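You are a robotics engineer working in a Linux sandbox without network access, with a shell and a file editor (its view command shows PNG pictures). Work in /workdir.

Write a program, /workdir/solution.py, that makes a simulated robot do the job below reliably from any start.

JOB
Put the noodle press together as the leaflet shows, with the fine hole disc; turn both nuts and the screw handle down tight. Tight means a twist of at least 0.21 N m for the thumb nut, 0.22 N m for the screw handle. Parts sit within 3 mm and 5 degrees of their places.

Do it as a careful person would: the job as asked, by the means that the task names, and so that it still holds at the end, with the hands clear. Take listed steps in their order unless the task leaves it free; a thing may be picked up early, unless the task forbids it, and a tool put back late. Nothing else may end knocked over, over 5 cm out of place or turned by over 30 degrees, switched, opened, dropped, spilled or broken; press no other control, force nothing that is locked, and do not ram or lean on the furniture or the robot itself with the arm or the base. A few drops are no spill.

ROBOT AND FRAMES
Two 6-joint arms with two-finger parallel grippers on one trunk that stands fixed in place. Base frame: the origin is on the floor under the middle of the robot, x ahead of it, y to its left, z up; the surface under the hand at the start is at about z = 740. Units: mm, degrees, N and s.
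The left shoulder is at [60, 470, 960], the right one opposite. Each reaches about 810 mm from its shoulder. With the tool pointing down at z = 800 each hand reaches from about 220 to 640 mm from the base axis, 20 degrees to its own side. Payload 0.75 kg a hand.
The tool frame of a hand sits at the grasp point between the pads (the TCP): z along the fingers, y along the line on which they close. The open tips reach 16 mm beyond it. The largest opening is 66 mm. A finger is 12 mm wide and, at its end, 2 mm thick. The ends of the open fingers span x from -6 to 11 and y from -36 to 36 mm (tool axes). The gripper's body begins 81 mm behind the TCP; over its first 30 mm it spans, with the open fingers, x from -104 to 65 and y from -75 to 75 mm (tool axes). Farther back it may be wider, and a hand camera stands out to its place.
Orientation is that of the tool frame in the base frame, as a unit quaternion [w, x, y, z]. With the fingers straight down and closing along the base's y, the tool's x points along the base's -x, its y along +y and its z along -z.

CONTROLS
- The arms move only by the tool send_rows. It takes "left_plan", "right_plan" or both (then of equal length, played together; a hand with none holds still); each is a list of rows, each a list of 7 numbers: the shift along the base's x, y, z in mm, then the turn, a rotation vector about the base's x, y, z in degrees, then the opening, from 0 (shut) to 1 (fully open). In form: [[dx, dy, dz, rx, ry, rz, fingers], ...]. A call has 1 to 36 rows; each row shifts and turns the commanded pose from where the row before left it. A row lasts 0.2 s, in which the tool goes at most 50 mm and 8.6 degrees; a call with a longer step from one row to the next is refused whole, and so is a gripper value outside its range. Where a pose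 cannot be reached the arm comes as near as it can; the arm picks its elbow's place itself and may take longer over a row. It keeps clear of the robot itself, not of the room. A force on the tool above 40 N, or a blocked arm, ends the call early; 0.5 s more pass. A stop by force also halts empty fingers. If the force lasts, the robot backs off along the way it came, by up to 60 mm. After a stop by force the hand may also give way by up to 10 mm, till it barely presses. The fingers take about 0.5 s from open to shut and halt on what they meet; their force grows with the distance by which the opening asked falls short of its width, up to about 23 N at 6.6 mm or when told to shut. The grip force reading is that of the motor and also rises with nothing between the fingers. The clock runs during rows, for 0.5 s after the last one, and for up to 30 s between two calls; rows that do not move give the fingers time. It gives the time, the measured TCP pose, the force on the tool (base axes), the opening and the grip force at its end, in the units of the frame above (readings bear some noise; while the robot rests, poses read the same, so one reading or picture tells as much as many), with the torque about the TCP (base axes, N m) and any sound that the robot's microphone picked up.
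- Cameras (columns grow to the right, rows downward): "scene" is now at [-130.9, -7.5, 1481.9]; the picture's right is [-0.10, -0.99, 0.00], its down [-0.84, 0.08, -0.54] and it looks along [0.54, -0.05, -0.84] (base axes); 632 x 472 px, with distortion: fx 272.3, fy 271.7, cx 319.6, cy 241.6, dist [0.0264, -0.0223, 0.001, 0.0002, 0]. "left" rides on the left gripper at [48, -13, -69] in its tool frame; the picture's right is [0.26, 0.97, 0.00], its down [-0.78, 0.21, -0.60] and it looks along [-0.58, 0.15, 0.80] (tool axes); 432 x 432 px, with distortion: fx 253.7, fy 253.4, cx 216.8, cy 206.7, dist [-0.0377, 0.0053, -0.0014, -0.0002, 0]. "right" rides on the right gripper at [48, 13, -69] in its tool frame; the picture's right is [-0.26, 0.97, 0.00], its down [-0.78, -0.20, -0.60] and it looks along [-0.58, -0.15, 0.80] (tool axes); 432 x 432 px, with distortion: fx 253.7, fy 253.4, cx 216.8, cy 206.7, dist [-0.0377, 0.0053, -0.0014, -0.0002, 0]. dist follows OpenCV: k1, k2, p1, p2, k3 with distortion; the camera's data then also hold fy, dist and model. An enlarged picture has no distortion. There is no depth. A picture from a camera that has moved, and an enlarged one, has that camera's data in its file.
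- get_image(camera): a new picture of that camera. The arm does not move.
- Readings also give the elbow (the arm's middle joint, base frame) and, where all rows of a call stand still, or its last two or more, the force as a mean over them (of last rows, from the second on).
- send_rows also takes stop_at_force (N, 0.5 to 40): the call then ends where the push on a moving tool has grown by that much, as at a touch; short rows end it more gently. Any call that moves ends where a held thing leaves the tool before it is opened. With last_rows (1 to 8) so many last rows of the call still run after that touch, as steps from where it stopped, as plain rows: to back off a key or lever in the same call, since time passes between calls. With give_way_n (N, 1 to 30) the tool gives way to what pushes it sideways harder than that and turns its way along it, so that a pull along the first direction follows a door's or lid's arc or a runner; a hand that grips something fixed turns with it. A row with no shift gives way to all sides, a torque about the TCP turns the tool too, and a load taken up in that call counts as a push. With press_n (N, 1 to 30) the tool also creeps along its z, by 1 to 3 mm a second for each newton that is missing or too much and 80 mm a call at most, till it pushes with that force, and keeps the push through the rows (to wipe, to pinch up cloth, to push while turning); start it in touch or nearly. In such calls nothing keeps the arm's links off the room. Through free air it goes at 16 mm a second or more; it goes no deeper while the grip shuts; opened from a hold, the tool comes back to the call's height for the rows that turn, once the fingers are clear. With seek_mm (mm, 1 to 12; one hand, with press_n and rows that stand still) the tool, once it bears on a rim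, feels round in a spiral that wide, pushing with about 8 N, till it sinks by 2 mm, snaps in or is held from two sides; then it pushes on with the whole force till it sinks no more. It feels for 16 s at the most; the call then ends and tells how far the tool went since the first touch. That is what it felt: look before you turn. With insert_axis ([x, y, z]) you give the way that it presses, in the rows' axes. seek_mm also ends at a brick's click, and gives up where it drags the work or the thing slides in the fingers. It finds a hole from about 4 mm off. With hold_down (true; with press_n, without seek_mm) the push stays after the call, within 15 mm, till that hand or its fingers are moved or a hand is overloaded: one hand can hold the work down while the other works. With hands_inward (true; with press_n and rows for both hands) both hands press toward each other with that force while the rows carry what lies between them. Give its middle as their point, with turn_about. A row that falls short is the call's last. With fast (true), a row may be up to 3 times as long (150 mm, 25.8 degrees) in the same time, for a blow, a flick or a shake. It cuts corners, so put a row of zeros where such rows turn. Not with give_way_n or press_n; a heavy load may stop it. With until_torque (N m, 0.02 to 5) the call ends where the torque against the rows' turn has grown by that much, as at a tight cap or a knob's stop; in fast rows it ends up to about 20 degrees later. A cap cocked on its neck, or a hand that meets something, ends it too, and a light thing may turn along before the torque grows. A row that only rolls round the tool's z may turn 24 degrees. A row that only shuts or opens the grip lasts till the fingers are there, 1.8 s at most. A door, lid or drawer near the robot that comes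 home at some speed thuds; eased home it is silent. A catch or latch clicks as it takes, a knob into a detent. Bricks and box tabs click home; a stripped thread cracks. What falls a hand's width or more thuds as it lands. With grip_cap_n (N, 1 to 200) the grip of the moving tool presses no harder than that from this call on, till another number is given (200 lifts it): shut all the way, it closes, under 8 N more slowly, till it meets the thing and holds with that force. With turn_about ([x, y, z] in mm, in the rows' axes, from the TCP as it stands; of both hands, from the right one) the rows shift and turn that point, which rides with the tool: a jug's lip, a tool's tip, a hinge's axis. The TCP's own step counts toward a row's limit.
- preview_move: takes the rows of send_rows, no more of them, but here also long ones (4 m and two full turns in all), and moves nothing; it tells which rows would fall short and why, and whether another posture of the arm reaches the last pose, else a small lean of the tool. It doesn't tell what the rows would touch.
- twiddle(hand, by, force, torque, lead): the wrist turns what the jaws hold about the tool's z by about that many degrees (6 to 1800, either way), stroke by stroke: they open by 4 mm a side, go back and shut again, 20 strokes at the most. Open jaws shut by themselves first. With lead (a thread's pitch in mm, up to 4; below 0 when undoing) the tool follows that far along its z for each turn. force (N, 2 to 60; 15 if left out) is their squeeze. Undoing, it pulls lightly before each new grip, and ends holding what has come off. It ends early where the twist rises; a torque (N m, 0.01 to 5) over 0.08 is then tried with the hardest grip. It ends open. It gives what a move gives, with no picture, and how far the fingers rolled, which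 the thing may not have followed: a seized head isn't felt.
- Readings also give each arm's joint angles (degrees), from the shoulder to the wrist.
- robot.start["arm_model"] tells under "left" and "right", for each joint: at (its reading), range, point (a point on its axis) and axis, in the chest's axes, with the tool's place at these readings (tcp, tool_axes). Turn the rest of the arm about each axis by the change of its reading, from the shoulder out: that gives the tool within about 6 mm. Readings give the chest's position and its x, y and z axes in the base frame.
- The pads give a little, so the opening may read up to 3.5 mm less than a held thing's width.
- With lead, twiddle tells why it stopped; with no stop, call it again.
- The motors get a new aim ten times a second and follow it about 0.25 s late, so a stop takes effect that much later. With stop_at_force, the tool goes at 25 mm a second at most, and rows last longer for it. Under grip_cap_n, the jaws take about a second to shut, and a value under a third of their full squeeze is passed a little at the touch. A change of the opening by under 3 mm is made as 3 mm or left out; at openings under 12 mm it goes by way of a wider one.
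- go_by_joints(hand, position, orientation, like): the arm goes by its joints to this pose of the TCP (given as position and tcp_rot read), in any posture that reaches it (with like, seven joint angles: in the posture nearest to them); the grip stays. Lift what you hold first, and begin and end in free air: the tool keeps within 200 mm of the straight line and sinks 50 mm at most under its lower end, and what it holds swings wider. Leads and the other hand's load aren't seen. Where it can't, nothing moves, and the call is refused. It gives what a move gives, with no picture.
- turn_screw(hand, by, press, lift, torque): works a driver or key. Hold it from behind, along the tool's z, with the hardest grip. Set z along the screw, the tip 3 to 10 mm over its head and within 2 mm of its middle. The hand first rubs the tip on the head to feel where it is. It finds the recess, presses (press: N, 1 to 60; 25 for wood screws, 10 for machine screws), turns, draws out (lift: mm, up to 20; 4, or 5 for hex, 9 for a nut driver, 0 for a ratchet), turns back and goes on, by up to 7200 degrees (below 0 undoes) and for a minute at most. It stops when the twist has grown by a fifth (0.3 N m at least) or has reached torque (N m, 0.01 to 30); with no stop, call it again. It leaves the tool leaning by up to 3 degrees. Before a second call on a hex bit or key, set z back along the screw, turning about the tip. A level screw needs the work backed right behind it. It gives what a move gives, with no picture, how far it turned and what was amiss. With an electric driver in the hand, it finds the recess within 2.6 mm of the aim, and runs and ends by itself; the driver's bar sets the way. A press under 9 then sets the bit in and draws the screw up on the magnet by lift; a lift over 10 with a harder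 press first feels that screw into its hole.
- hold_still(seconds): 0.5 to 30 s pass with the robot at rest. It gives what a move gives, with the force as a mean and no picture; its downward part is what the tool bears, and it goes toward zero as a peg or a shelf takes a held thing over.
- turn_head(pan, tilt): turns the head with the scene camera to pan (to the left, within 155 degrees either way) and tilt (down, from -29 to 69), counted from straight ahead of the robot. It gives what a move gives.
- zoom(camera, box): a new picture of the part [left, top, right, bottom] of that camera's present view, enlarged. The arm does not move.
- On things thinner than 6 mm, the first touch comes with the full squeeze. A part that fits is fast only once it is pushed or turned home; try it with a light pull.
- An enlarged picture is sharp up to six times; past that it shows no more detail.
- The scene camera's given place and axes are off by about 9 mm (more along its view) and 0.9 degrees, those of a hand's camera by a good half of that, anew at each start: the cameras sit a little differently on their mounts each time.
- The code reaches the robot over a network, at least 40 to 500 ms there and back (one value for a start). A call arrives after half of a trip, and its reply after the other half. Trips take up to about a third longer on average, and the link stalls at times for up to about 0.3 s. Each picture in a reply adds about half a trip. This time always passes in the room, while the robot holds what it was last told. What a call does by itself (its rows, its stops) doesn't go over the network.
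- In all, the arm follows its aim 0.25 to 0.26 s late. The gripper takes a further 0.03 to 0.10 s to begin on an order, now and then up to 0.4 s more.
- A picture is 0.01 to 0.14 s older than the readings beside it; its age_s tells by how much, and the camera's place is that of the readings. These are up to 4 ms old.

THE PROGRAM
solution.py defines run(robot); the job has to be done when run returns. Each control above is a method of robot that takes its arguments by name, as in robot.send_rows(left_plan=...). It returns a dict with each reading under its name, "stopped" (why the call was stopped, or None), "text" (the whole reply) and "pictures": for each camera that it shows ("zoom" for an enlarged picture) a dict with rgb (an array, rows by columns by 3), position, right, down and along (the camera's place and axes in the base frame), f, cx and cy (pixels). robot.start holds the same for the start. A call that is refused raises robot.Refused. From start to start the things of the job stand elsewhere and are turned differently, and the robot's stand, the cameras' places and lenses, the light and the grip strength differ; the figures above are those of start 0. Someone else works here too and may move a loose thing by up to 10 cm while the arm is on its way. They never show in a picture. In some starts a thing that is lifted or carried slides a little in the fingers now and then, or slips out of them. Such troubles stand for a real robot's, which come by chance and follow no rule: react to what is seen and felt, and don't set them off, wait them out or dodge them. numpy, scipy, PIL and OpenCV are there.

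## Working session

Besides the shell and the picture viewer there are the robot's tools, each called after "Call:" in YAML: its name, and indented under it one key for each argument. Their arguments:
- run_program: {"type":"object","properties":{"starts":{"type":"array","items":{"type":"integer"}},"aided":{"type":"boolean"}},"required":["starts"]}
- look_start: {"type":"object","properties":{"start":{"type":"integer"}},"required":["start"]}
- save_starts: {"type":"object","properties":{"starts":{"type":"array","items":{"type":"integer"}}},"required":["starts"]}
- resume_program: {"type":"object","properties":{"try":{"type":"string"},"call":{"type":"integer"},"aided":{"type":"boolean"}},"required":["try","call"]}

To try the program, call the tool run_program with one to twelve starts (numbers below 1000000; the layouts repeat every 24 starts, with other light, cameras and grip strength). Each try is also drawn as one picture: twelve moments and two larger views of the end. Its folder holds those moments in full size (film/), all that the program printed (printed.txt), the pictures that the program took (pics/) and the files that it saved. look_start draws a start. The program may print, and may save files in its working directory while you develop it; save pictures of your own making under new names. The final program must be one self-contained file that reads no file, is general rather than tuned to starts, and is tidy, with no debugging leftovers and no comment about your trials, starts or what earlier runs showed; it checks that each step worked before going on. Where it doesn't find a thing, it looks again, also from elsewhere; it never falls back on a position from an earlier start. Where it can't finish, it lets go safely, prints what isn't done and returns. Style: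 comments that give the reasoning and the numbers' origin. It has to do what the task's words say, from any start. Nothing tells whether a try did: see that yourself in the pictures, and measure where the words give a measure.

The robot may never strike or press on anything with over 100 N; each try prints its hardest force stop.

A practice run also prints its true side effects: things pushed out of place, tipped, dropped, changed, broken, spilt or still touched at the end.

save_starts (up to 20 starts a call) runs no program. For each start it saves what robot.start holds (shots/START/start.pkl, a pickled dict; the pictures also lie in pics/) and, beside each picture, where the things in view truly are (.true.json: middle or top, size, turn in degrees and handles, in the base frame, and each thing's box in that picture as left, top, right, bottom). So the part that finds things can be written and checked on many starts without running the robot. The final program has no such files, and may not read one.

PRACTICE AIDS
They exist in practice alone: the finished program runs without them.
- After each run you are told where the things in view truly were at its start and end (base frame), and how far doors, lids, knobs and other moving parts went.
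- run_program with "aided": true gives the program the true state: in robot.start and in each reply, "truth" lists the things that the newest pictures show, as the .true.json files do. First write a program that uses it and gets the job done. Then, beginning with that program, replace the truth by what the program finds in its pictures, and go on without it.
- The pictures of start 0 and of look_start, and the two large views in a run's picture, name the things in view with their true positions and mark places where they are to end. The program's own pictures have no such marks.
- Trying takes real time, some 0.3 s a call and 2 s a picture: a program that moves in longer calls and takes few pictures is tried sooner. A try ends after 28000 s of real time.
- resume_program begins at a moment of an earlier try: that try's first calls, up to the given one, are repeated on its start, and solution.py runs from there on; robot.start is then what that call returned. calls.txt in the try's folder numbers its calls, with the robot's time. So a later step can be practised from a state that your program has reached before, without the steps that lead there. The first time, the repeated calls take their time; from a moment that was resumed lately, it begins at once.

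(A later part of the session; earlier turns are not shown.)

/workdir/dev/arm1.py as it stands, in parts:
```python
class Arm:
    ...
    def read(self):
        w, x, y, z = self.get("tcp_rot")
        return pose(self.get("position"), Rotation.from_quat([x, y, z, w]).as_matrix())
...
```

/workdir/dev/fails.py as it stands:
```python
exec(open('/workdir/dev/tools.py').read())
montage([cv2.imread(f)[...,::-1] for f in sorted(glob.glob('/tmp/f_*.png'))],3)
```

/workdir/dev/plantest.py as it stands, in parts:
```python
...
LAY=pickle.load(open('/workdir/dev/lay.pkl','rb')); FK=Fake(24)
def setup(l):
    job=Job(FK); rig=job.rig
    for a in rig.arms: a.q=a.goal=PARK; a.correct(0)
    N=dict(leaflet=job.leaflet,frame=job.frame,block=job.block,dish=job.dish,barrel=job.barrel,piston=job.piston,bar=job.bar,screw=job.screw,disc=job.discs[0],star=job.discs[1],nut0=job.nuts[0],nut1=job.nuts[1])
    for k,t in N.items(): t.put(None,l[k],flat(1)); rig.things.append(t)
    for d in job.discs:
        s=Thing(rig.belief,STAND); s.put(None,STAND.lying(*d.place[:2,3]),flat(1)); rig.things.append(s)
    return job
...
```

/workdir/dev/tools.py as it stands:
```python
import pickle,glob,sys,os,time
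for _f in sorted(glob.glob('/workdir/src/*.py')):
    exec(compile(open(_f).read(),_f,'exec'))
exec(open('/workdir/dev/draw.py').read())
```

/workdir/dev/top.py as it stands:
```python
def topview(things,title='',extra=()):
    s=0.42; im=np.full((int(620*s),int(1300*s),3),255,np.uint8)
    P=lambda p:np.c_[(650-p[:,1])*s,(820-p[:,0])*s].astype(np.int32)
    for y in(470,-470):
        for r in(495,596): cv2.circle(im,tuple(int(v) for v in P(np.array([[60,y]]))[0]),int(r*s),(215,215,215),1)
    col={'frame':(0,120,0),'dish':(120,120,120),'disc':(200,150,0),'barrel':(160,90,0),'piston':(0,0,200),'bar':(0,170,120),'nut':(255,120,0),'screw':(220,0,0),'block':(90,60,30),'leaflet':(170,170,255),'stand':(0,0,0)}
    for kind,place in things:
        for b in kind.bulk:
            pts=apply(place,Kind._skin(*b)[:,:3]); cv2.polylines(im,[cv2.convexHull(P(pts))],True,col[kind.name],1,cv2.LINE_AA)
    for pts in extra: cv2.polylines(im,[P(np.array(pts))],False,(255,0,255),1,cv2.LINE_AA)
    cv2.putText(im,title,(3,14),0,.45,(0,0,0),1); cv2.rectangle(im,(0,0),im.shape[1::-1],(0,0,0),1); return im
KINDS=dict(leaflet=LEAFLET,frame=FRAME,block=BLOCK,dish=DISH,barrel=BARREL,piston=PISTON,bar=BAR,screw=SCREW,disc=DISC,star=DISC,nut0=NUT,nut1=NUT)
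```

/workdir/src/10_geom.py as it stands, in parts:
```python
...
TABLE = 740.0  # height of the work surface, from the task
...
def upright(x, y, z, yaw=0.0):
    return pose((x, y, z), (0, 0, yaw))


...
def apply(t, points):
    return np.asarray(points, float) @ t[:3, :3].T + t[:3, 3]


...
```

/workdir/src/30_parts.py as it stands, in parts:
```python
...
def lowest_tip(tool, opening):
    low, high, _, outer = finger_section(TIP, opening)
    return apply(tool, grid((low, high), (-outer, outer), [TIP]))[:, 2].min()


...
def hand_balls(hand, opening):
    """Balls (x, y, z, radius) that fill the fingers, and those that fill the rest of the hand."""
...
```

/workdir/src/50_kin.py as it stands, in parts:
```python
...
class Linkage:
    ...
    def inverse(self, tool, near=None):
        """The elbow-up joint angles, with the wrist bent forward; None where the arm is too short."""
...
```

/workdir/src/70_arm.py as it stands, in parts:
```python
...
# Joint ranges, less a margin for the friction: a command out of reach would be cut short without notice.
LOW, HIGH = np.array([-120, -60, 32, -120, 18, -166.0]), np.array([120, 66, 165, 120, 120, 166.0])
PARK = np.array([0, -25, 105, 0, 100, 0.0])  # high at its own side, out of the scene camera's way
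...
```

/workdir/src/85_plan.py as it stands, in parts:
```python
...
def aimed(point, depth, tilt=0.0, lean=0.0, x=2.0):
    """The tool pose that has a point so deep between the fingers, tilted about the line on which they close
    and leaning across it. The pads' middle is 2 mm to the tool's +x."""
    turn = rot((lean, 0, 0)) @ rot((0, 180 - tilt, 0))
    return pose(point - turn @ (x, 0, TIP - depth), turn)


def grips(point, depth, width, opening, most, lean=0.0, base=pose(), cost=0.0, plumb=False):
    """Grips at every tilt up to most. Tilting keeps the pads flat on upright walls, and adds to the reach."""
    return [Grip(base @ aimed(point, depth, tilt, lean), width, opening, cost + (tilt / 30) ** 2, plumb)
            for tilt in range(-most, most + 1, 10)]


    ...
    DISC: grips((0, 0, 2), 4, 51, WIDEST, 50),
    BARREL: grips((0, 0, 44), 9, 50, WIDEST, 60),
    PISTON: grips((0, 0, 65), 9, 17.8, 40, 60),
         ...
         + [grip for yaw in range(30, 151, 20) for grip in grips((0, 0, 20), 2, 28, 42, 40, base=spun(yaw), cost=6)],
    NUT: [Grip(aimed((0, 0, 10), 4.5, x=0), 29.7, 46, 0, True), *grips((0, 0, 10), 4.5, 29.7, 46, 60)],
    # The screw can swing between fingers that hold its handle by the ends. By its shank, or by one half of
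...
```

View /tmp/a.png

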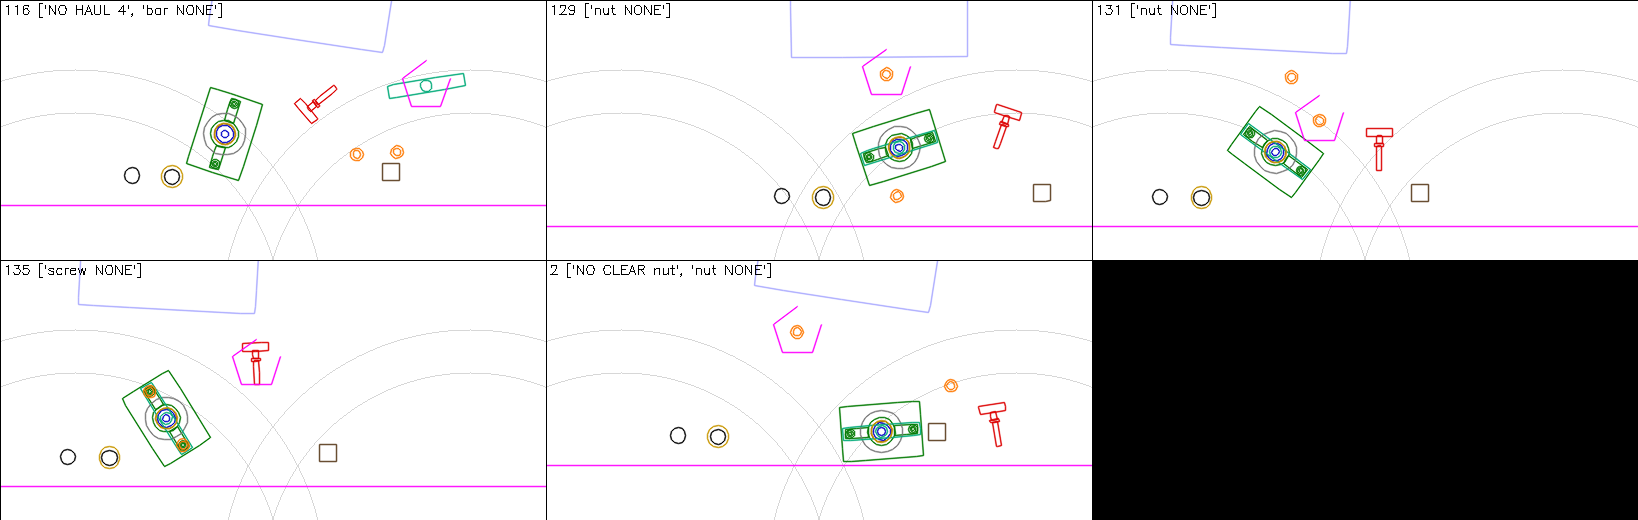

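```bash
cd /workdir && cat > /tmp/d.py <<'EOF'
import sys; sys.argv=['x']
exec(open('/workdir/dev/plantest.py').read())
print(FK.start['arm_model']['right']['range'],FK.start['arm_model']['left']['range'])
job=setup(LAY[2]); arm=job.rig.arms[0]; print(arm.link.crank)
for d in(600,650,700,720,750):
  o=[]
  for t in(10,20,30,40,50,60):
    T=upright(60+d,470,TABLE,0)@aimed((0,0,10),4.5,t); q=arm.link.inverse(T)
    o.append('%d:%s'%(t,None if q is None else '%.0f,%.0f,%.0f'%tuple(q[[1,2,4]])))
  print(d,o)
for t in(40,50,60,-40,-50):
    T=upright(600,470,TABLE,0)@aimed((0,0,10),4.5,t); f,b=hand_balls('left',46); print(t,lowest_tip(T,46)-TABLE,(apply(T,b[:,:3])[:,2]-b[:,3]).min()-TABLE)
EOF
python3 /tmp/d.py
```

```text
[[-175.0, 175.0], [-104.0, 70.0], [0.0, 0.0], [2.0, 178.0], [-175.0, 175.0], [-105.0, 126.0], [-175.0, 175.0]] [[-175.0, 175.0], [-104.0, 70.0], [0.0, 0.0], [2.0, 178.0], [-175.0, 175.0], [-105.0, 126.0], [-175.0, 175.0]]
11.224960255636002
600 ['10:58,53,59', '20:51,69,40', '30:47,81,22', '40:46,90,4', '50:46,97,13', '60:48,101,29']
650 ['10:None', '20:63,45,52', '30:56,62,31', '40:53,74,13', '50:52,82,4', '60:54,87,21']
700 ['10:None', '20:None', '30:71,31,47', '40:63,52,25', '50:61,63,6', '60:61,70,11']
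720 ['10:None', '20:None', '30:None', '40:69,39,31', '50:65,54,11', '60:65,62,6']
750 ['10:None', '20:None', '30:None', '40:None', '50:74,34,21', '60:71,47,2']
40 2.5675168259081147 40.9122638216063
50 2.3579802090729345 21.86908305629447
60 2.3806424965364386 1.9487298107779907
-40 4.110207089155779 21.507702963983775
-50 4.196486872558353 -6.902997142193385
```

```bash
cd /workdir && python3 - <<'EOF'
s=open('/workdir/src/70_arm.py').read()
s=s.replace("np.array([-120, -60, 32, -120, 18, -166.0]), np.array([120, 66, 165, 120, 120, 166.0])","np.array([-120, -60, 28, -120, 8, -170.0]), np.array([120, 70, 165, 120, 122, 170.0])")
open('/workdir/src/70_arm.py','w').write(s)
s=open('/workdir/src/85_plan.py').read()
s=s.replace("for tilt in range(-most, most + 1, 10)]","for tilt in (*range(-50, 41, 10), 45, 50, 55) if abs(tilt) <= most]").replace("46, 60)]","46, 55)]").replace("WIDEST, 60)","WIDEST, 55)").replace("40, 60)","40, 55)").replace("30, 60,","30, 55,").replace("34, 60,","34, 55,")
open('/workdir/src/85_plan.py','w').write(s)
EOF
rm -f /tmp/f_*.png; (Q=1 python3 dev/plantest.py 2 116 129 $(seq 151 185) > /tmp/p1 2>&1 & Q=1 python3 dev/plantest.py 131 135 $(seq 186 220) > /tmp/p2 2>&1; wait; cat /tmp/p1 /tmp/p2 | cut -c1-200); python3 dev/fails.py
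```

```text
163 5s ['screw NONE'] dish l3; disc l3; barrel l2; piston l5; bar>359,105 r8; bar l1; nut>359,140 l4; nut l2; nut l2
168 5s ['dish NONE'] disc r7; barrel r5; piston r2; bar r1; nut r2; nut r2; screw r1
178 4s ['dish NONE'] disc r6; barrel r5; piston r2; bar r4; nut r3; nut r2; screw r1
188 3s ['nut NONE'] dish l3; disc l3; barrel l3; piston l3; bar>359,35 r12; bar l1; nut l2; screw>497,409 l7; screw l1
220 11s ['nut NONE'] dish l3; disc l6; barrel l5; piston>330,0 r5; piston l4; HAUL right 260 turn 18 c10; screw>398,-428 r2; bar>464,-525 r2; bar r1; nut r2; screw r1
```

```bash
cd /workdir && python3 dev/fails.py && ls /tmp/f_*
```

```text
/tmp/f_163.png
/tmp/f_168.png
/tmp/f_178.png
/tmp/f_188.png
/tmp/f_220.png
```

View /tmp/a.png

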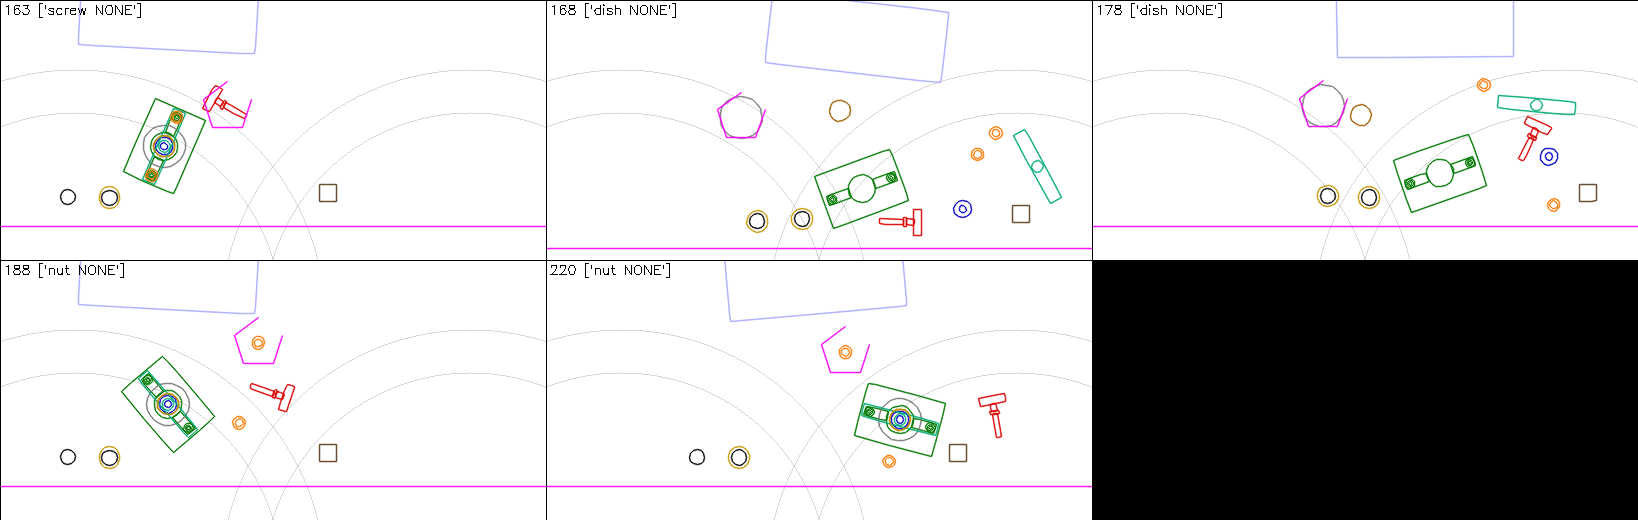

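```bash
cd /workdir && ls -la . src dev tools && wc -l src/*
```

```text
.:
total 128
drwxr-xr-x  9 agent agent  4096 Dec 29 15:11 .
drwxr-xr-x 22 root  root   4096 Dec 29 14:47 ..
drwxr-xr-x  2 agent agent  4096 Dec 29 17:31 dev
drwxr-xr-x  2 agent agent  4096 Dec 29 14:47 pics
drwxr-xr-x 49 agent agent  4096 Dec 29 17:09 runs
drwxr-xr-x 14 agent agent  4096 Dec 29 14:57 shots
-rw-r--r--  1 agent agent 81928 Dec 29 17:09 solution.py
drwxr-xr-x  2 agent agent  4096 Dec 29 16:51 src
drwxr-xr-x  3 agent agent  4096 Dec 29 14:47 start0
drwxr-xr-x  2 agent agent  4096 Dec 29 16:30 tools

dev:
total 192
drwxr-xr-x 2 agent agent  4096 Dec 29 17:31 .
drwxr-xr-x 9 agent agent  4096 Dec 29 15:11 ..
-rw-r--r-- 1 agent agent  3263 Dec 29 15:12 arm1.py
-rw-r--r-- 1 agent agent  1853 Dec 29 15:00 base0.py
-rw-r--r-- 1 agent agent  1889 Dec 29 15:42 calB.py
-rw-r--r-- 1 agent agent  1704 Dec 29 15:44 calB2.py
-rw-r--r-- 1 agent agent  6061 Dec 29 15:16 dims.py
-rw-r--r-- 1 agent agent  1094 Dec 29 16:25 draw.py
-rw-r--r-- 1 agent agent  2670 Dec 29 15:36 expB.py
-rw-r--r-- 1 agent agent  1703 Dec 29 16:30 expC.py
-rw-r--r-- 1 agent agent  1484 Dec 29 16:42 expD.py
-rw-r--r-- 1 agent agent   679 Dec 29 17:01 expE.py
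-rw-r--r-- 1 agent agent  1593 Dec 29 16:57 expF.py
-rw-r--r-- 1 agent agent  2193 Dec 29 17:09 expG.py
-rw-r--r-- 1 agent agent   123 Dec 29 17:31 fails.py
-rw-r--r-- 1 agent agent  1710 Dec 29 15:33 fing.py
-rw-r--r-- 1 agent agent  2081 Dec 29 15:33 fing2.py
-rw-r--r-- 1 agent agent  3556 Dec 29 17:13 harness.py
-rw-r--r-- 1 agent agent  1058 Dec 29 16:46 lagfit.py
-rw-r--r-- 1 agent agent 23591 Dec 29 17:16 lay.pkl
-rw-r--r-- 1 agent agent  1007 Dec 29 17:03 lay.py
-rw-r--r-- 1 agent agent  2734 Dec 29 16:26 offl.py
-rw-r--r-- 1 agent agent 10502 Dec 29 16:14 old_40_fit.py
-rw-r--r-- 1 agent agent  4125 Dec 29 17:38 plantest.py
-rw-r--r-- 1 agent agent 41172 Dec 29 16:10 scn.pkl
-rw-r--r-- 1 agent agent  2650 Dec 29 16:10 scn.py
-rw-r--r-- 1 agent agent   769 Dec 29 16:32 show.py
-rw-r--r-- 1 agent agent   168 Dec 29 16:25 tools.py
-rw-r--r-- 1 agent agent  1067 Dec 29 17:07 top.py

src:
total 116
drwxr-xr-x 2 agent agent  4096 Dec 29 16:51 .
drwxr-xr-x 9 agent agent  4096 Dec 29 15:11 ..
-rw-r--r-- 1 agent agent  2316 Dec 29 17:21 10_geom.py
-rw-r--r-- 1 agent agent  7585 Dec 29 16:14 20_shape.py
-rw-r--r-- 1 agent agent  9875 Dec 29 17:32 30_parts.py
-rw-r--r-- 1 agent agent 11501 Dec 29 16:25 40_fit.py
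-rw-r--r-- 1 agent agent  2334 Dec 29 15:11 50_kin.py
-rw-r--r-- 1 agent agent  7387 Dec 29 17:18 55_belief.py
-rw-r--r-- 1 agent agent  2353 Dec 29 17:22 60_room.py
-rw-r--r-- 1 agent agent 10406 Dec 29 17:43 70_arm.py
-rw-r--r-- 1 agent agent  4801 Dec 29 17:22 75_find.py
-rw-r--r-- 1 agent agent  7116 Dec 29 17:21 80_rig.py
-rw-r--r-- 1 agent agent 17595 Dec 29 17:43 85_plan.py
-rw-r--r-- 1 agent agent  5854 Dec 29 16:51 90_job.py

tools:
total 16
drwxr-xr-x 2 agent agent 4096 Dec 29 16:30 .
drwxr-xr-x 9 agent agent 4096 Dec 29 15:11 ..
-rwxr-xr-x 1 agent agent  273 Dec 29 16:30 build.sh
-rw-r--r-- 1 agent agent  562 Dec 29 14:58 mont.py
  107 src/10_geom.py
  145 src/20_shape.py
  217 src/30_parts.py
  212 src/40_fit.py
   46 src/50_kin.py
  157 src/55_belief.py
   44 src/60_room.py
  211 src/70_arm.py
   85 src/75_find.py
  137 src/80_rig.py
  330 src/85_plan.py
  136 src/90_job.py
 1827 total
```

```bash
cd /workdir && cat src/10_geom.py src/20_shape.py src/30_parts.py
```

```text
import collections
import functools
import itertools

import cv2
import numpy as np
from scipy.spatial import ConvexHull
from scipy.spatial.distance import cdist
from scipy.spatial.transform import Rotation

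UP = np.array([0.0, 0.0, 1.0])
TABLE = 740.0  # height of the work surface, from the task


# ---------------------------------------------------------------- poses (4 x 4, mm and degrees)

def rot(vector):
    return cv2.Rodrigues(np.radians(np.asarray(vector, float)))[0]


def turn_of(matrix):
    return Rotation.from_matrix(matrix[:3, :3]).as_rotvec(degrees=True)


def pose(place=(0, 0, 0), turn=(0, 0, 0)):
    out = np.eye(4)
    out[:3, :3] = turn if np.ndim(turn) == 2 else rot(turn)
    out[:3, 3] = place
    return out


def upright(x, y, z, yaw=0.0):
    return pose((x, y, z), (0, 0, yaw))


def spun(angle):
    return upright(0, 0, 0, angle)


def inv(t):
    return pose(-t[:3, :3].T @ t[:3, 3], t[:3, :3].T)


def apply(t, points):
    return np.asarray(points, float) @ t[:3, :3].T + t[:3, 3]


def shifted(t, by):
    return pose(t[:3, 3] + by, t[:3, :3])


def turned_about(t, point, turn):
    return pose(point, turn) @ shifted(t, -point)


def unit(v):
    v = np.asarray(v, float)
    return v / np.maximum(np.linalg.norm(v, axis=-1, keepdims=True), 1e-12)


def norm(v):
    return float(np.linalg.norm(v))


def wrap(angle, period=360.0):
    return (angle + period / 2) % period - period / 2


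def bearing(v):
    return float(np.degrees(np.arctan2(v[1], v[0])))


def yaw_of(t):
    return bearing(t[:3, 0])


def swing(a, b):
    """The least turn that takes direction a to direction b."""
    a, b = unit(a), unit(b)
    axis = np.cross(a, b)
    return unit(axis) * np.degrees(np.arctan2(norm(axis), a @ b))


def tilt_of(t):
    return norm(swing(t[:3, 2], UP))


def gap(a, b):
    """Shift and turn, in base axes, from pose a to pose b."""
    return np.r_[b[:3, 3] - a[:3, 3], turn_of(b[:3, :3] @ a[:3, :3].T)]


def nudged(t, by):
    return pose(t[:3, 3] + by[:3], rot(by[3:]) @ t[:3, :3])


def lever(arm):
    """Takes a small shift and turn about one point to the same about a point that lies arm farther."""
    out = np.eye(6)
    out[:3, 3:] = np.radians(np.cross(np.eye(3), arm)).T
    return out


def both_turned(t):
    return np.kron(np.eye(2), t[:3, :3])


# ---------------------------------------------------------------- shapes: edges to look for, solids that hide them

class Shape:
    """Edge samples and solids of one rigid thing, in its own frame.

    A sample has a point, a tangent, the normals of the two faces that meet there, the radius by which
    the edge is rounded, and weights for when it shows as an outline and as a crease.
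    """

    def __init__(self, step=1.5):
        self.step = step
        self.rows = []
        self.cones = np.zeros((0, 6))
        self.hulls = []
        self.group = 0

    def _add(self, points, tangent, n1, n2, radius, outline, crease, smear=0.0):
        self.group += 1
        columns = [points, tangent, n1, n2]
        count = len(points)
        extra = [np.broadcast_to(v, count)[:, None] for v in (radius, outline, crease, smear, self.group)]
        self.rows.append(np.hstack([np.broadcast_to(c, (count, 3)) for c in columns] + extra))

    def _along(self, a, b, count=None):
        a, b = np.asarray(a, float), np.asarray(b, float)
        count = count or max(2, int(norm(np.round(b - a)) / self.step))
        return a + (b - a) * ((np.arange(count) + 0.5) / count)[:, None]

    def line(self, a, b, n1, n2, radius=0.0, outline=1.0, crease=0.0):
        self._add(self._along(a, b), unit(np.subtract(b, a)), unit(n1), unit(n2), radius, outline, crease)

    def rod(self, a, b, radius, weight=1.0, smear=0.0):
        """The two outlines of a round rod; smear averages the picture along it, over a thread's pitch."""
        for side in (1, -1):
            self._add(self._along(a, b), side * unit(np.subtract(b, a)), 0, 0, radius, weight, 0, smear)

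    def circle(self, at, r, z, n1, n2, radius=0.0, outline=1.0, crease=0.0):
        count = max(12, int(2 * np.pi * round(r) / self.step))
        angle = np.arange(count) * 2 * np.pi / count
        out = np.c_[np.cos(angle), np.sin(angle), np.zeros(count)]
        normals = [out * n[0] + UP * n[1] for n in (unit(n1), unit(n2))]
        self._add(out * r + (*at, z), np.cross(UP, out), *normals, radius, outline, crease)

    def turned(self, profile, at=(0, 0), closed=False):
        """A lathed solid. The profile runs anticlockwise in (r, z): (r, z, outline weight, crease weight)."""
        corners = np.array([p[:2] for p in profile], float)
        ends = np.roll(corners, -1, 0)
        normals = unit((ends - corners)[:, ::-1] * (1, -1))
        last = len(profile) if closed else len(profile) - 1
        for i, (r, z, outline, crease) in enumerate(profile):
            if (closed or 0 < i < last) and (outline or crease):
                self.circle(at, r, z, normals[i - 1], normals[i], 0, outline, crease)
            if i < last:
                self.cones = np.vstack([self.cones, (*at, r, z, *ends[i])])

    def solid(self, points):
        self.hulls.append(ConvexHull(np.asarray(points, float)).equations)

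    def box(self, low, high, radius=0.0, top=0.0, bottom=1.0, sides=0.0):
        """A box with rounded edges; top and sides weigh its creases, bottom its lower outline."""
        low, high = np.add(low, radius, dtype=float), np.subtract(high, radius, dtype=float)
        axes = np.eye(3)
        self.hulls.append(np.r_[np.c_[axes, -high], np.c_[-axes, low]])
        for k in range(3):
            i, j = (k + 1) % 3, (k + 2) % 3
            for si, sj in itertools.product((-1, 1), repeat=2):
                a = low.copy()
                a[i], a[j] = (low, high)[si > 0][i], (low, high)[sj > 0][j]
                b = a.copy()
                b[k] = high[k]
                below = k < 2 and a[2] == low[2]
                self.line(a, b, si * axes[i], sj * axes[j], radius, bottom if below else 1.0,
                          sides if k == 2 else 0.0 if below else top)

    def done(self):
        rows = np.vstack(self.rows)
        self.point, self.tangent, self.n1, self.n2 = (rows[:, i:i + 3] for i in (0, 3, 6, 9))
        self.radius, self.outline, self.crease, self.smear, self.group = rows[:, 12:].T
        self.smooth = ~self.n1.any(1)
        low = (self.point - self.radius[:, None]).min(0)
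        high = (self.point + self.radius[:, None]).max(0)
        self.middle, self.size = (low + high) / 2, norm(high - low)
        return self

    def edges(self, eye, which=slice(None)):
        """Where the samples lie as seen from eye, their weights, and a way out of the solid from each."""
        point, n1, n2 = self.point[which], self.n1[which], self.n2[which]
        radius, smooth = self.radius[which], self.smooth[which]
        view = unit(eye - point)
        side = unit(np.cross(self.tangent[which], view))
        side *= np.where(smooth | ((side * (n1 + n2)).sum(1) > 0), 1, -1)[:, None]
        # A sight line grazes a round edge a little before its middle.
        across = np.linalg.norm(np.cross(self.tangent[which], eye - point), axis=1)
        lead = np.clip(radius / np.maximum(across, 1e-6), 0, 0.9)[:, None]
        toward = unit(view - self.tangent[which] * (view * self.tangent[which]).sum(1, keepdims=True))
        side = side * np.sqrt(1 - lead ** 2) + toward * lead
        f1, f2 = (n1 * view).sum(1), (n2 * view).sum(1)
        outline = smooth | (f1 * f2 < 0)
        crease = (f1 > 0.03) & (f2 > 0.03)
        out = np.where(outline[:, None], side, unit(n1 + n2))
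        weight = np.where(outline, self.outline[which], np.where(crease, self.crease[which], 0))
        return point + out * radius[:, None], weight, out

    def hides(self, points, eye):
        """Whether this shape lies between each of the points and the eye (all in its own frame)."""
        ray = eye - points
        hit = np.zeros(len(points), bool)
        with np.errstate(divide="ignore", invalid="ignore"):
            for planes in self.hulls:
                rate = ray @ planes[:, :3].T
                t = -(points @ planes[:, :3].T + planes[:, 3]) / np.where(rate == 0, 1e-12, rate)
                enter = np.where(rate < 0, t, 0).max(1).clip(0)
                hit |= enter < np.where(rate >= 0, t, 1).min(1).clip(None, 1)
            if len(self.cones):
                cx, cy, r0, z0, r1, z1 = self.cones.T
                x, y, z = points[:, :1] - cx, points[:, 1:2] - cy, points[:, 2:]
                dx, dy, dz = ray[:, :1], ray[:, 1:2], ray[:, 2:]
                flat = abs(z1 - z0) < 1e-6
                t = (z0 - z) / dz
                r = np.hypot(x + t * dx, y + t * dy)
                hit |= (flat & (t > 0) & (t < 1) & ((r - r0) * (r - r1) < 0)).any(1)
                slope = np.where(flat, 0, (r1 - r0) / np.where(flat, 1, z1 - z0))
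                r, dr = r0 + slope * (z - z0), slope * dz
                a, b, c = dx * dx + dy * dy - dr * dr, x * dx + y * dy - r * dr, x * x + y * y - r * r
                root = np.sqrt(b * b - a * c)
                for t in ((-b - root) / a, (-b + root) / a):
                    height = z + t * dz
                    hit |= (~flat & (t > 0) & (t < 1) & ((height - z0) * (height - z1) < 0)).any(1)
        return hit


class Balls:
    """A rough outline of an arm, for what it hides."""

    def __init__(self, balls):
        self.balls, self.middle = balls, balls[:, :3].mean(0)
        self.size = 2 * (np.linalg.norm(balls[:, :3] - self.middle, axis=1) + balls[:, 3]).max()

    def hides(self, points, eye):
        ray, centres = points - eye, self.balls[:, :3] - eye
        along = unit(ray) @ centres.T
        within = (centres ** 2).sum(1) - along ** 2 < self.balls[:, 3] ** 2
        return (within & (along > 0) & (along < np.linalg.norm(ray, axis=1)[:, None])).any(1)


# ---------------------------------------------------------------- the things of the job (sizes measured in pictures)

def can(r, z0, z1, x=0.0, wall=np.inf):
    """A block of bulk, for keeping clear: centre, half sizes, corner radius, wall thickness."""
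    return x, 0, (z0 + z1) / 2, 0, 0, (z1 - z0) / 2, r, wall


def slab(low, high):
    return (*np.add(low, high) / 2, *np.subtract(high, low) / 2, 0, np.inf)


def ring_of(r, z, count=8, x=0.0):
    angle = np.arange(count) * 2 * np.pi / count
    return np.c_[x + r * np.cos(angle), r * np.sin(angle), np.full(count, z)]


def grid(xs, ys, zs):
    return np.array(list(itertools.product(xs, ys, zs)), float)


class Kind:
    """A kind of thing: its edges, its bulk, spots that show its colour, how it lies on the table, and the
    turn after which it looks the same (0 for a round thing)."""

    def __init__(self, name, shape, bulk, spots, period=0, rest=pose()):
        self.name, self.shape, self.spots, self.period, self.rest = name, shape.done(), spots, period, rest
        self.bulk, self.yaws = np.array(bulk, float), (0, max(period, 1), 6)
        self.balls = np.vstack([self._skin(*block) for block in self.bulk])

    @staticmethod
    def _skin(x, y, z, hx, hy, hz, r, _):
        """Points (as balls of no radius) on the outside of one block."""
        def steps(half):
            return np.linspace(-half, half, int(half / 9) + 2)
        if r:
            points = np.vstack([ring_of(r, h, int(r / 3) + 6) for h in steps(hz)])
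        else:
            points = grid(steps(hx), steps(hy), steps(hz))
        return np.c_[points + (x, y, z), np.zeros(len(points))]

    def lying(self, x, y, yaw=0.0):
        return upright(x, y, TABLE, yaw) @ self.rest


STUD, STUD_TOP, RING_TOP = 75.0, 220.0, 90.0


def frame_kind():
    s, bulk = Shape(), [slab((-95, -65, 0), (95, 65, 12)), can(33, 70, RING_TOP, wall=5)]
    s.box((-95, -65, 0), (95, 65, 12), 3, bottom=0.5)
    for x in (-STUD, STUD):
        s.rod((x, 0, 21), (x, 0, 190), 7)
        s.rod((x, 0, 191), (x, 0, 218), 3.7, 0.6, 2.5)
        s.turned([(11, 12, 0, 0), (11, 18, 0.3, 0), (7, 20, 0, 0), (7, 190, 1, 0.3), (3.6, 190, 0, 0),
                  (3.6, 219, 0, 0), (3.3, STUD_TOP, 1, 0.3), (0, STUD_TOP, 0, 0)], (x, 0))
        near, far = sorted(np.sign(x) * np.array([31, 86]))
        s.box((near, -11, 70), (far, 11, 82), 2)
        bulk += [can(7, 12, 190, x), can(4, 190, STUD_TOP, x), can(11, 12, 18, x), slab((near, -11, 70), (far, 11, 82))]
    s.turned([(19, 70, 1, 0), (33, 70, 1, 0), (33, RING_TOP, 1, 0.5), (28.4, RING_TOP, 1, 0.5), (26.3, 74, 0, 0.3),
              (19, 74, 1, 0.3)], closed=True)
    s.rod((0, 0, 70), (0, 0, RING_TOP), 33)
    return Kind("frame", s, bulk, {"green": grid((-85, -45, 0, 45, 85), (-55, -30, 30, 55), (12,))}, 180)


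def dish_kind():
    s = Shape()
    s.turned([(0, 0, 0, 0), (41.1, 0, 1, 0), (50.15, 15.9, 1, 0), (50.3, 17, 1, 0.5), (47.2, 17, 1, 1),
              (40.4, 1.2, 0, 1), (0, 1.2, 0, 0)])
    return Kind("dish", s, [can(50.3, 0, 17, wall=9)], {"grey": np.r_[ring_of(44, 9, 12), ring_of(20, 1)]})


def disc_kind():
    s = Shape(1.0)
    s.turned([(0, 0, 0, 0), (23.7, 0, 1, 0), (25.5, 1.8, 1, 0), (25.5, 2.4, 1, 0), (24.9, 3, 1, 0), (0, 3, 0, 0)])
    # Both discs lie on stands 12 mm high.
    return Kind("disc", s, [can(25.5, 0, 3)], {"brass": ring_of(21.5, 3, 12)}, rest=pose((0, 0, 12)))


def stand_kind():
    s = Shape()
    s.turned([(0, 0, 0, 0), (18, 0, 1, 0), (18, 12, 1, 0), (0, 12, 0, 0)])
    return Kind("stand", s, [can(18, 0, 12)], {})


def barrel_kind():
    s = Shape()
    s.turned([(21.5, 0, 1, 0), (24, 0, 1, 0), (25, 1, 1, 0), (25, 58.5, 1, 0), (23.5, 60, 1, 0), (21.5, 60, 1, 1)],
             closed=True)
    s.rod((0, 0, 2), (0, 0, 58), 25)
    return Kind("barrel", s, [can(25, 0, 60, wall=3.5)], {"brass": np.r_[ring_of(20, 8), ring_of(20, 28)]})


def piston_kind():
    s = Shape(1.0)
    s.turned([(0, 0, 0, 0), (19.9, 0, 1, 0), (20.9, 1, 1, 0), (20.9, 19, 1, 0), (19.9, 20, 1, 0), (8.9, 20, 0, 0.4),
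              (8.9, 74, 1, 0), (7.9, 75, 1, 0.3), (0, 75, 0, 0)])
    s.rod((0, 0, 2), (0, 0, 18), 20.9)
    s.rod((0, 0, 20), (0, 0, 73), 8.9)
    return Kind("piston", s, [can(20.9, 0, 20), can(8.9, 20, 75)],
                {"grey": np.r_[ring_of(16, 10), grid((0,), (0,), (35, 45, 55, 65))]})


def bar_kind():
    s = Shape()
    s.box((-92, -15, 0), (92, 15, 14), 0.2, top=0.3, bottom=0.6)
    for x in (-STUD, STUD):
        s.circle((x, 0), 4.75, 14, (0, 1), (-1, 0), 0, 1, 1)
    s.turned([(14, 14, 0, 1), (14, 22, 1, 0.3), (8.4, 22, 1, 0.5), (6.4, 20, 0, 0), (0, 20, 0, 0)])
    s.rod((0, 0, 15), (0, 0, 21), 14)
    return Kind("bar", s, [slab((-92, -15, 0), (92, 15, 14)), can(14, 14, 22)],
                {"green": grid((-86, -60, -45, -30, 30, 45, 60, 86), (-8, 8), (10,)), "brass": ring_of(11, 22, 6)}, 180)


def nut_kind():
    s = Shape(0.8)
    s.turned([(4.3, 0, 0, 0), (9.6, 0, 1, 0), (9.6, 4.4, 0, 0), (14.83, 4.4, 0.6, 0), (14.83, 14.9, 0.6, 0),
              (13.7, 16, 0.6, 0), (4.3, 16, 1, 1)], closed=True)
    s.rod((0, 0, 4.4), (0, 0, 15), 14.9)
    return Kind("nut", s, [can(15, 4.4, 16), can(9.6, 0, 4.4)], {"brass": ring_of(10, 16)})


def screw_kind():
    s = Shape(1.0)
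    s.box((-31, -9, 81), (31, 9, 99), 6)
    s.turned([(0, 0, 0, 0), (4, 0, 1, 0), (5, 1.5, 0, 0), (5, 57, 0, 0), (11, 57, 1, 0.5), (11, 63, 1, 0.5),
              (7, 63, 0, 0.3), (7, 83, 0, 0)])
    s.rod((0, 0, 3), (0, 0, 55), 5.56, 0.6, 4)
    s.rod((0, 0, 57), (0, 0, 63), 11)
    s.rod((0, 0, 63), (0, 0, 81), 7)
    # Lying, it rests on collar and handle, so its tip points 3 degrees up.
    return Kind("screw", s, [can(6, 0, 57), can(11, 57, 63), can(7, 63, 81), slab((-31, -9, 81), (31, 9, 99))],
                {"red": grid((-24, -12, 0, 12, 24), (0,), (87, 93)), "grey": grid((0,), (0,), (10, 25, 40, 60))},
                360, pose((0, 60, 14.1), (93, 0, 0)))


def block_kind():
    s = Shape()
    s.box((-20, -20, 0), (20, 20, 58), 0.3, top=0.4, sides=0.3)
    s.circle((0, 0), 7.5, 58, (0, 1), (-1, 0), 0, 1, 1)
    return Kind("block", s, [slab((-20, -20, 0), (20, 20, 58))],
                {"brass": np.r_[ring_of(15, 58), ring_of(15, 12)]}, 90)


def leaflet_kind():
    """The leaning board, in its own plane: its rim, the printed grid and the dark view from above."""
    s = Shape(4.0)
    s.box((-210, 0, -2), (210, 302, 0), top=1.0)
    lines = [((x, 7), (x, 271)) for x in np.linspace(-201, 201, 6)] + [((-201, y), (201, y)) for y in (7, 139, 271)]
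    patch = [(123.4, 38.7), (196.3, 38.7), (196.3, 87.8), (123.4, 87.8)]
    for weight, edges in ((0.4, lines), (1.0, zip(patch, patch[1:] + patch[:1]))):
        for a, b in edges:
            s.line((*a, 0), (*b, 0), UP, UP, 0, 0, weight)
    return Kind("leaflet", s, [slab((-210, 0, -25), (210, 302, 0))], {"green": grid((130, 142, 178, 190), (44, 82), (0,))},
                360, pose((0, -94, 1), (61, 0, 0)))


FRAME, DISH, DISC, STAND, BARREL, PISTON, BAR, NUT, SCREW, BLOCK, LEAFLET = (make() for make in (
    frame_kind, dish_kind, disc_kind, stand_kind, barrel_kind, piston_kind, bar_kind, nut_kind, screw_kind,
    block_kind, leaflet_kind))
LEAFLET.yaws = (-120, -59, 2)  # it faces the robot


# ---------------------------------------------------------------- the gripper (tool axes)

WIDEST, TIP = 66.0, 16.0


def finger_section(z, opening):
    """x range, inner and outer y of a finger at depth z. The fingers are wedges whose tips meet first."""
    back = TIP - z
    inner = opening / 2 - 0.1 + 0.103 * back
    return -1.8 - 0.371 * back, 8.2 + 0.17 * back, inner, inner + 1.9 + 0.447 * back


def lowest_tip(tool, opening):
    low, high, _, outer = finger_section(TIP, opening)
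    return apply(tool, grid((low, high), (-outer, outer), [TIP]))[:, 2].min()


@functools.lru_cache(64)
def jaws(opening):
    """The fingers as the hand's camera sees them."""
    s = Shape(0.7)
    for side in (-1, 1):
        def corner(z, which):
            low, high, inner, outer = finger_section(z, opening)
            x, y = ((high - 0.02 * (TIP - z), inner), (low, inner), (high + 0.02 * (TIP - z) - 0.2, outer), (low, outer))[which]
            return x, side * y, z
        inside, outside, front, back = (0, -side, -0.1), (0, side, 0.35), (1, 0, 0.2), (-1, 0, 0.35)
        s.line(corner(TIP, 0), corner(-29, 0), inside, front)
        s.line(corner(TIP, 1), corner(-39, 1), inside, back)
        s.line(corner(TIP, 2), corner(-19, 2), outside, front)
        s.line(corner(TIP, 0), corner(TIP, 1), inside, UP)
        s.line(corner(TIP, 0), corner(TIP, 2), front, UP)
        s.solid([corner(z, k) for z in (TIP, -52) for k in range(4)])
        s.solid([corner(z, k) for z in (-36, -75) for k in range(4)]
                + [(30, side * y, -52) for y in finger_section(-52, opening)[2:]])
    return s.done()


@functools.lru_cache(64)
def hand_balls(hand, opening):
    """Balls (x, y, z, radius) that fill the fingers, and those that fill the rest of the hand."""
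    fingers = []
    for z in (15, 9, 2, -7, -18, -30, -42, -54, -68):
        low, high, inner, outer = finger_section(max(z, -56), opening)
        r = min((outer - inner) / 2, 1 + (TIP - z) / 4)
        high = 29 if z < -45 else high  # near its root the finger bulges toward the camera
        fingers += [(x, side * (inner + outer) / 2, z, r) for side in (-1, 1)
                    for x in np.linspace(low + 0.7 * r, high - 0.7 * r, 3)]
    body = [(x, y, -95, 17) for x in (-21, 11) for y in np.linspace(-62, 62, 8)]
    body += [(52, 16 if hand == "right" else -16, -93, 17), (32, 0, -98, 14),  # the hand's camera on its stalk
             (-96, 0, -121, 27), (-80, 0, -138, 27), (-50, 0, -135, 20),  # the housing opposite
             (-8, 0, -130, 38), (0, 0, -165, 33), (0, 0, -200, 38)]
    return np.array(fingers), np.array(body, float)
```

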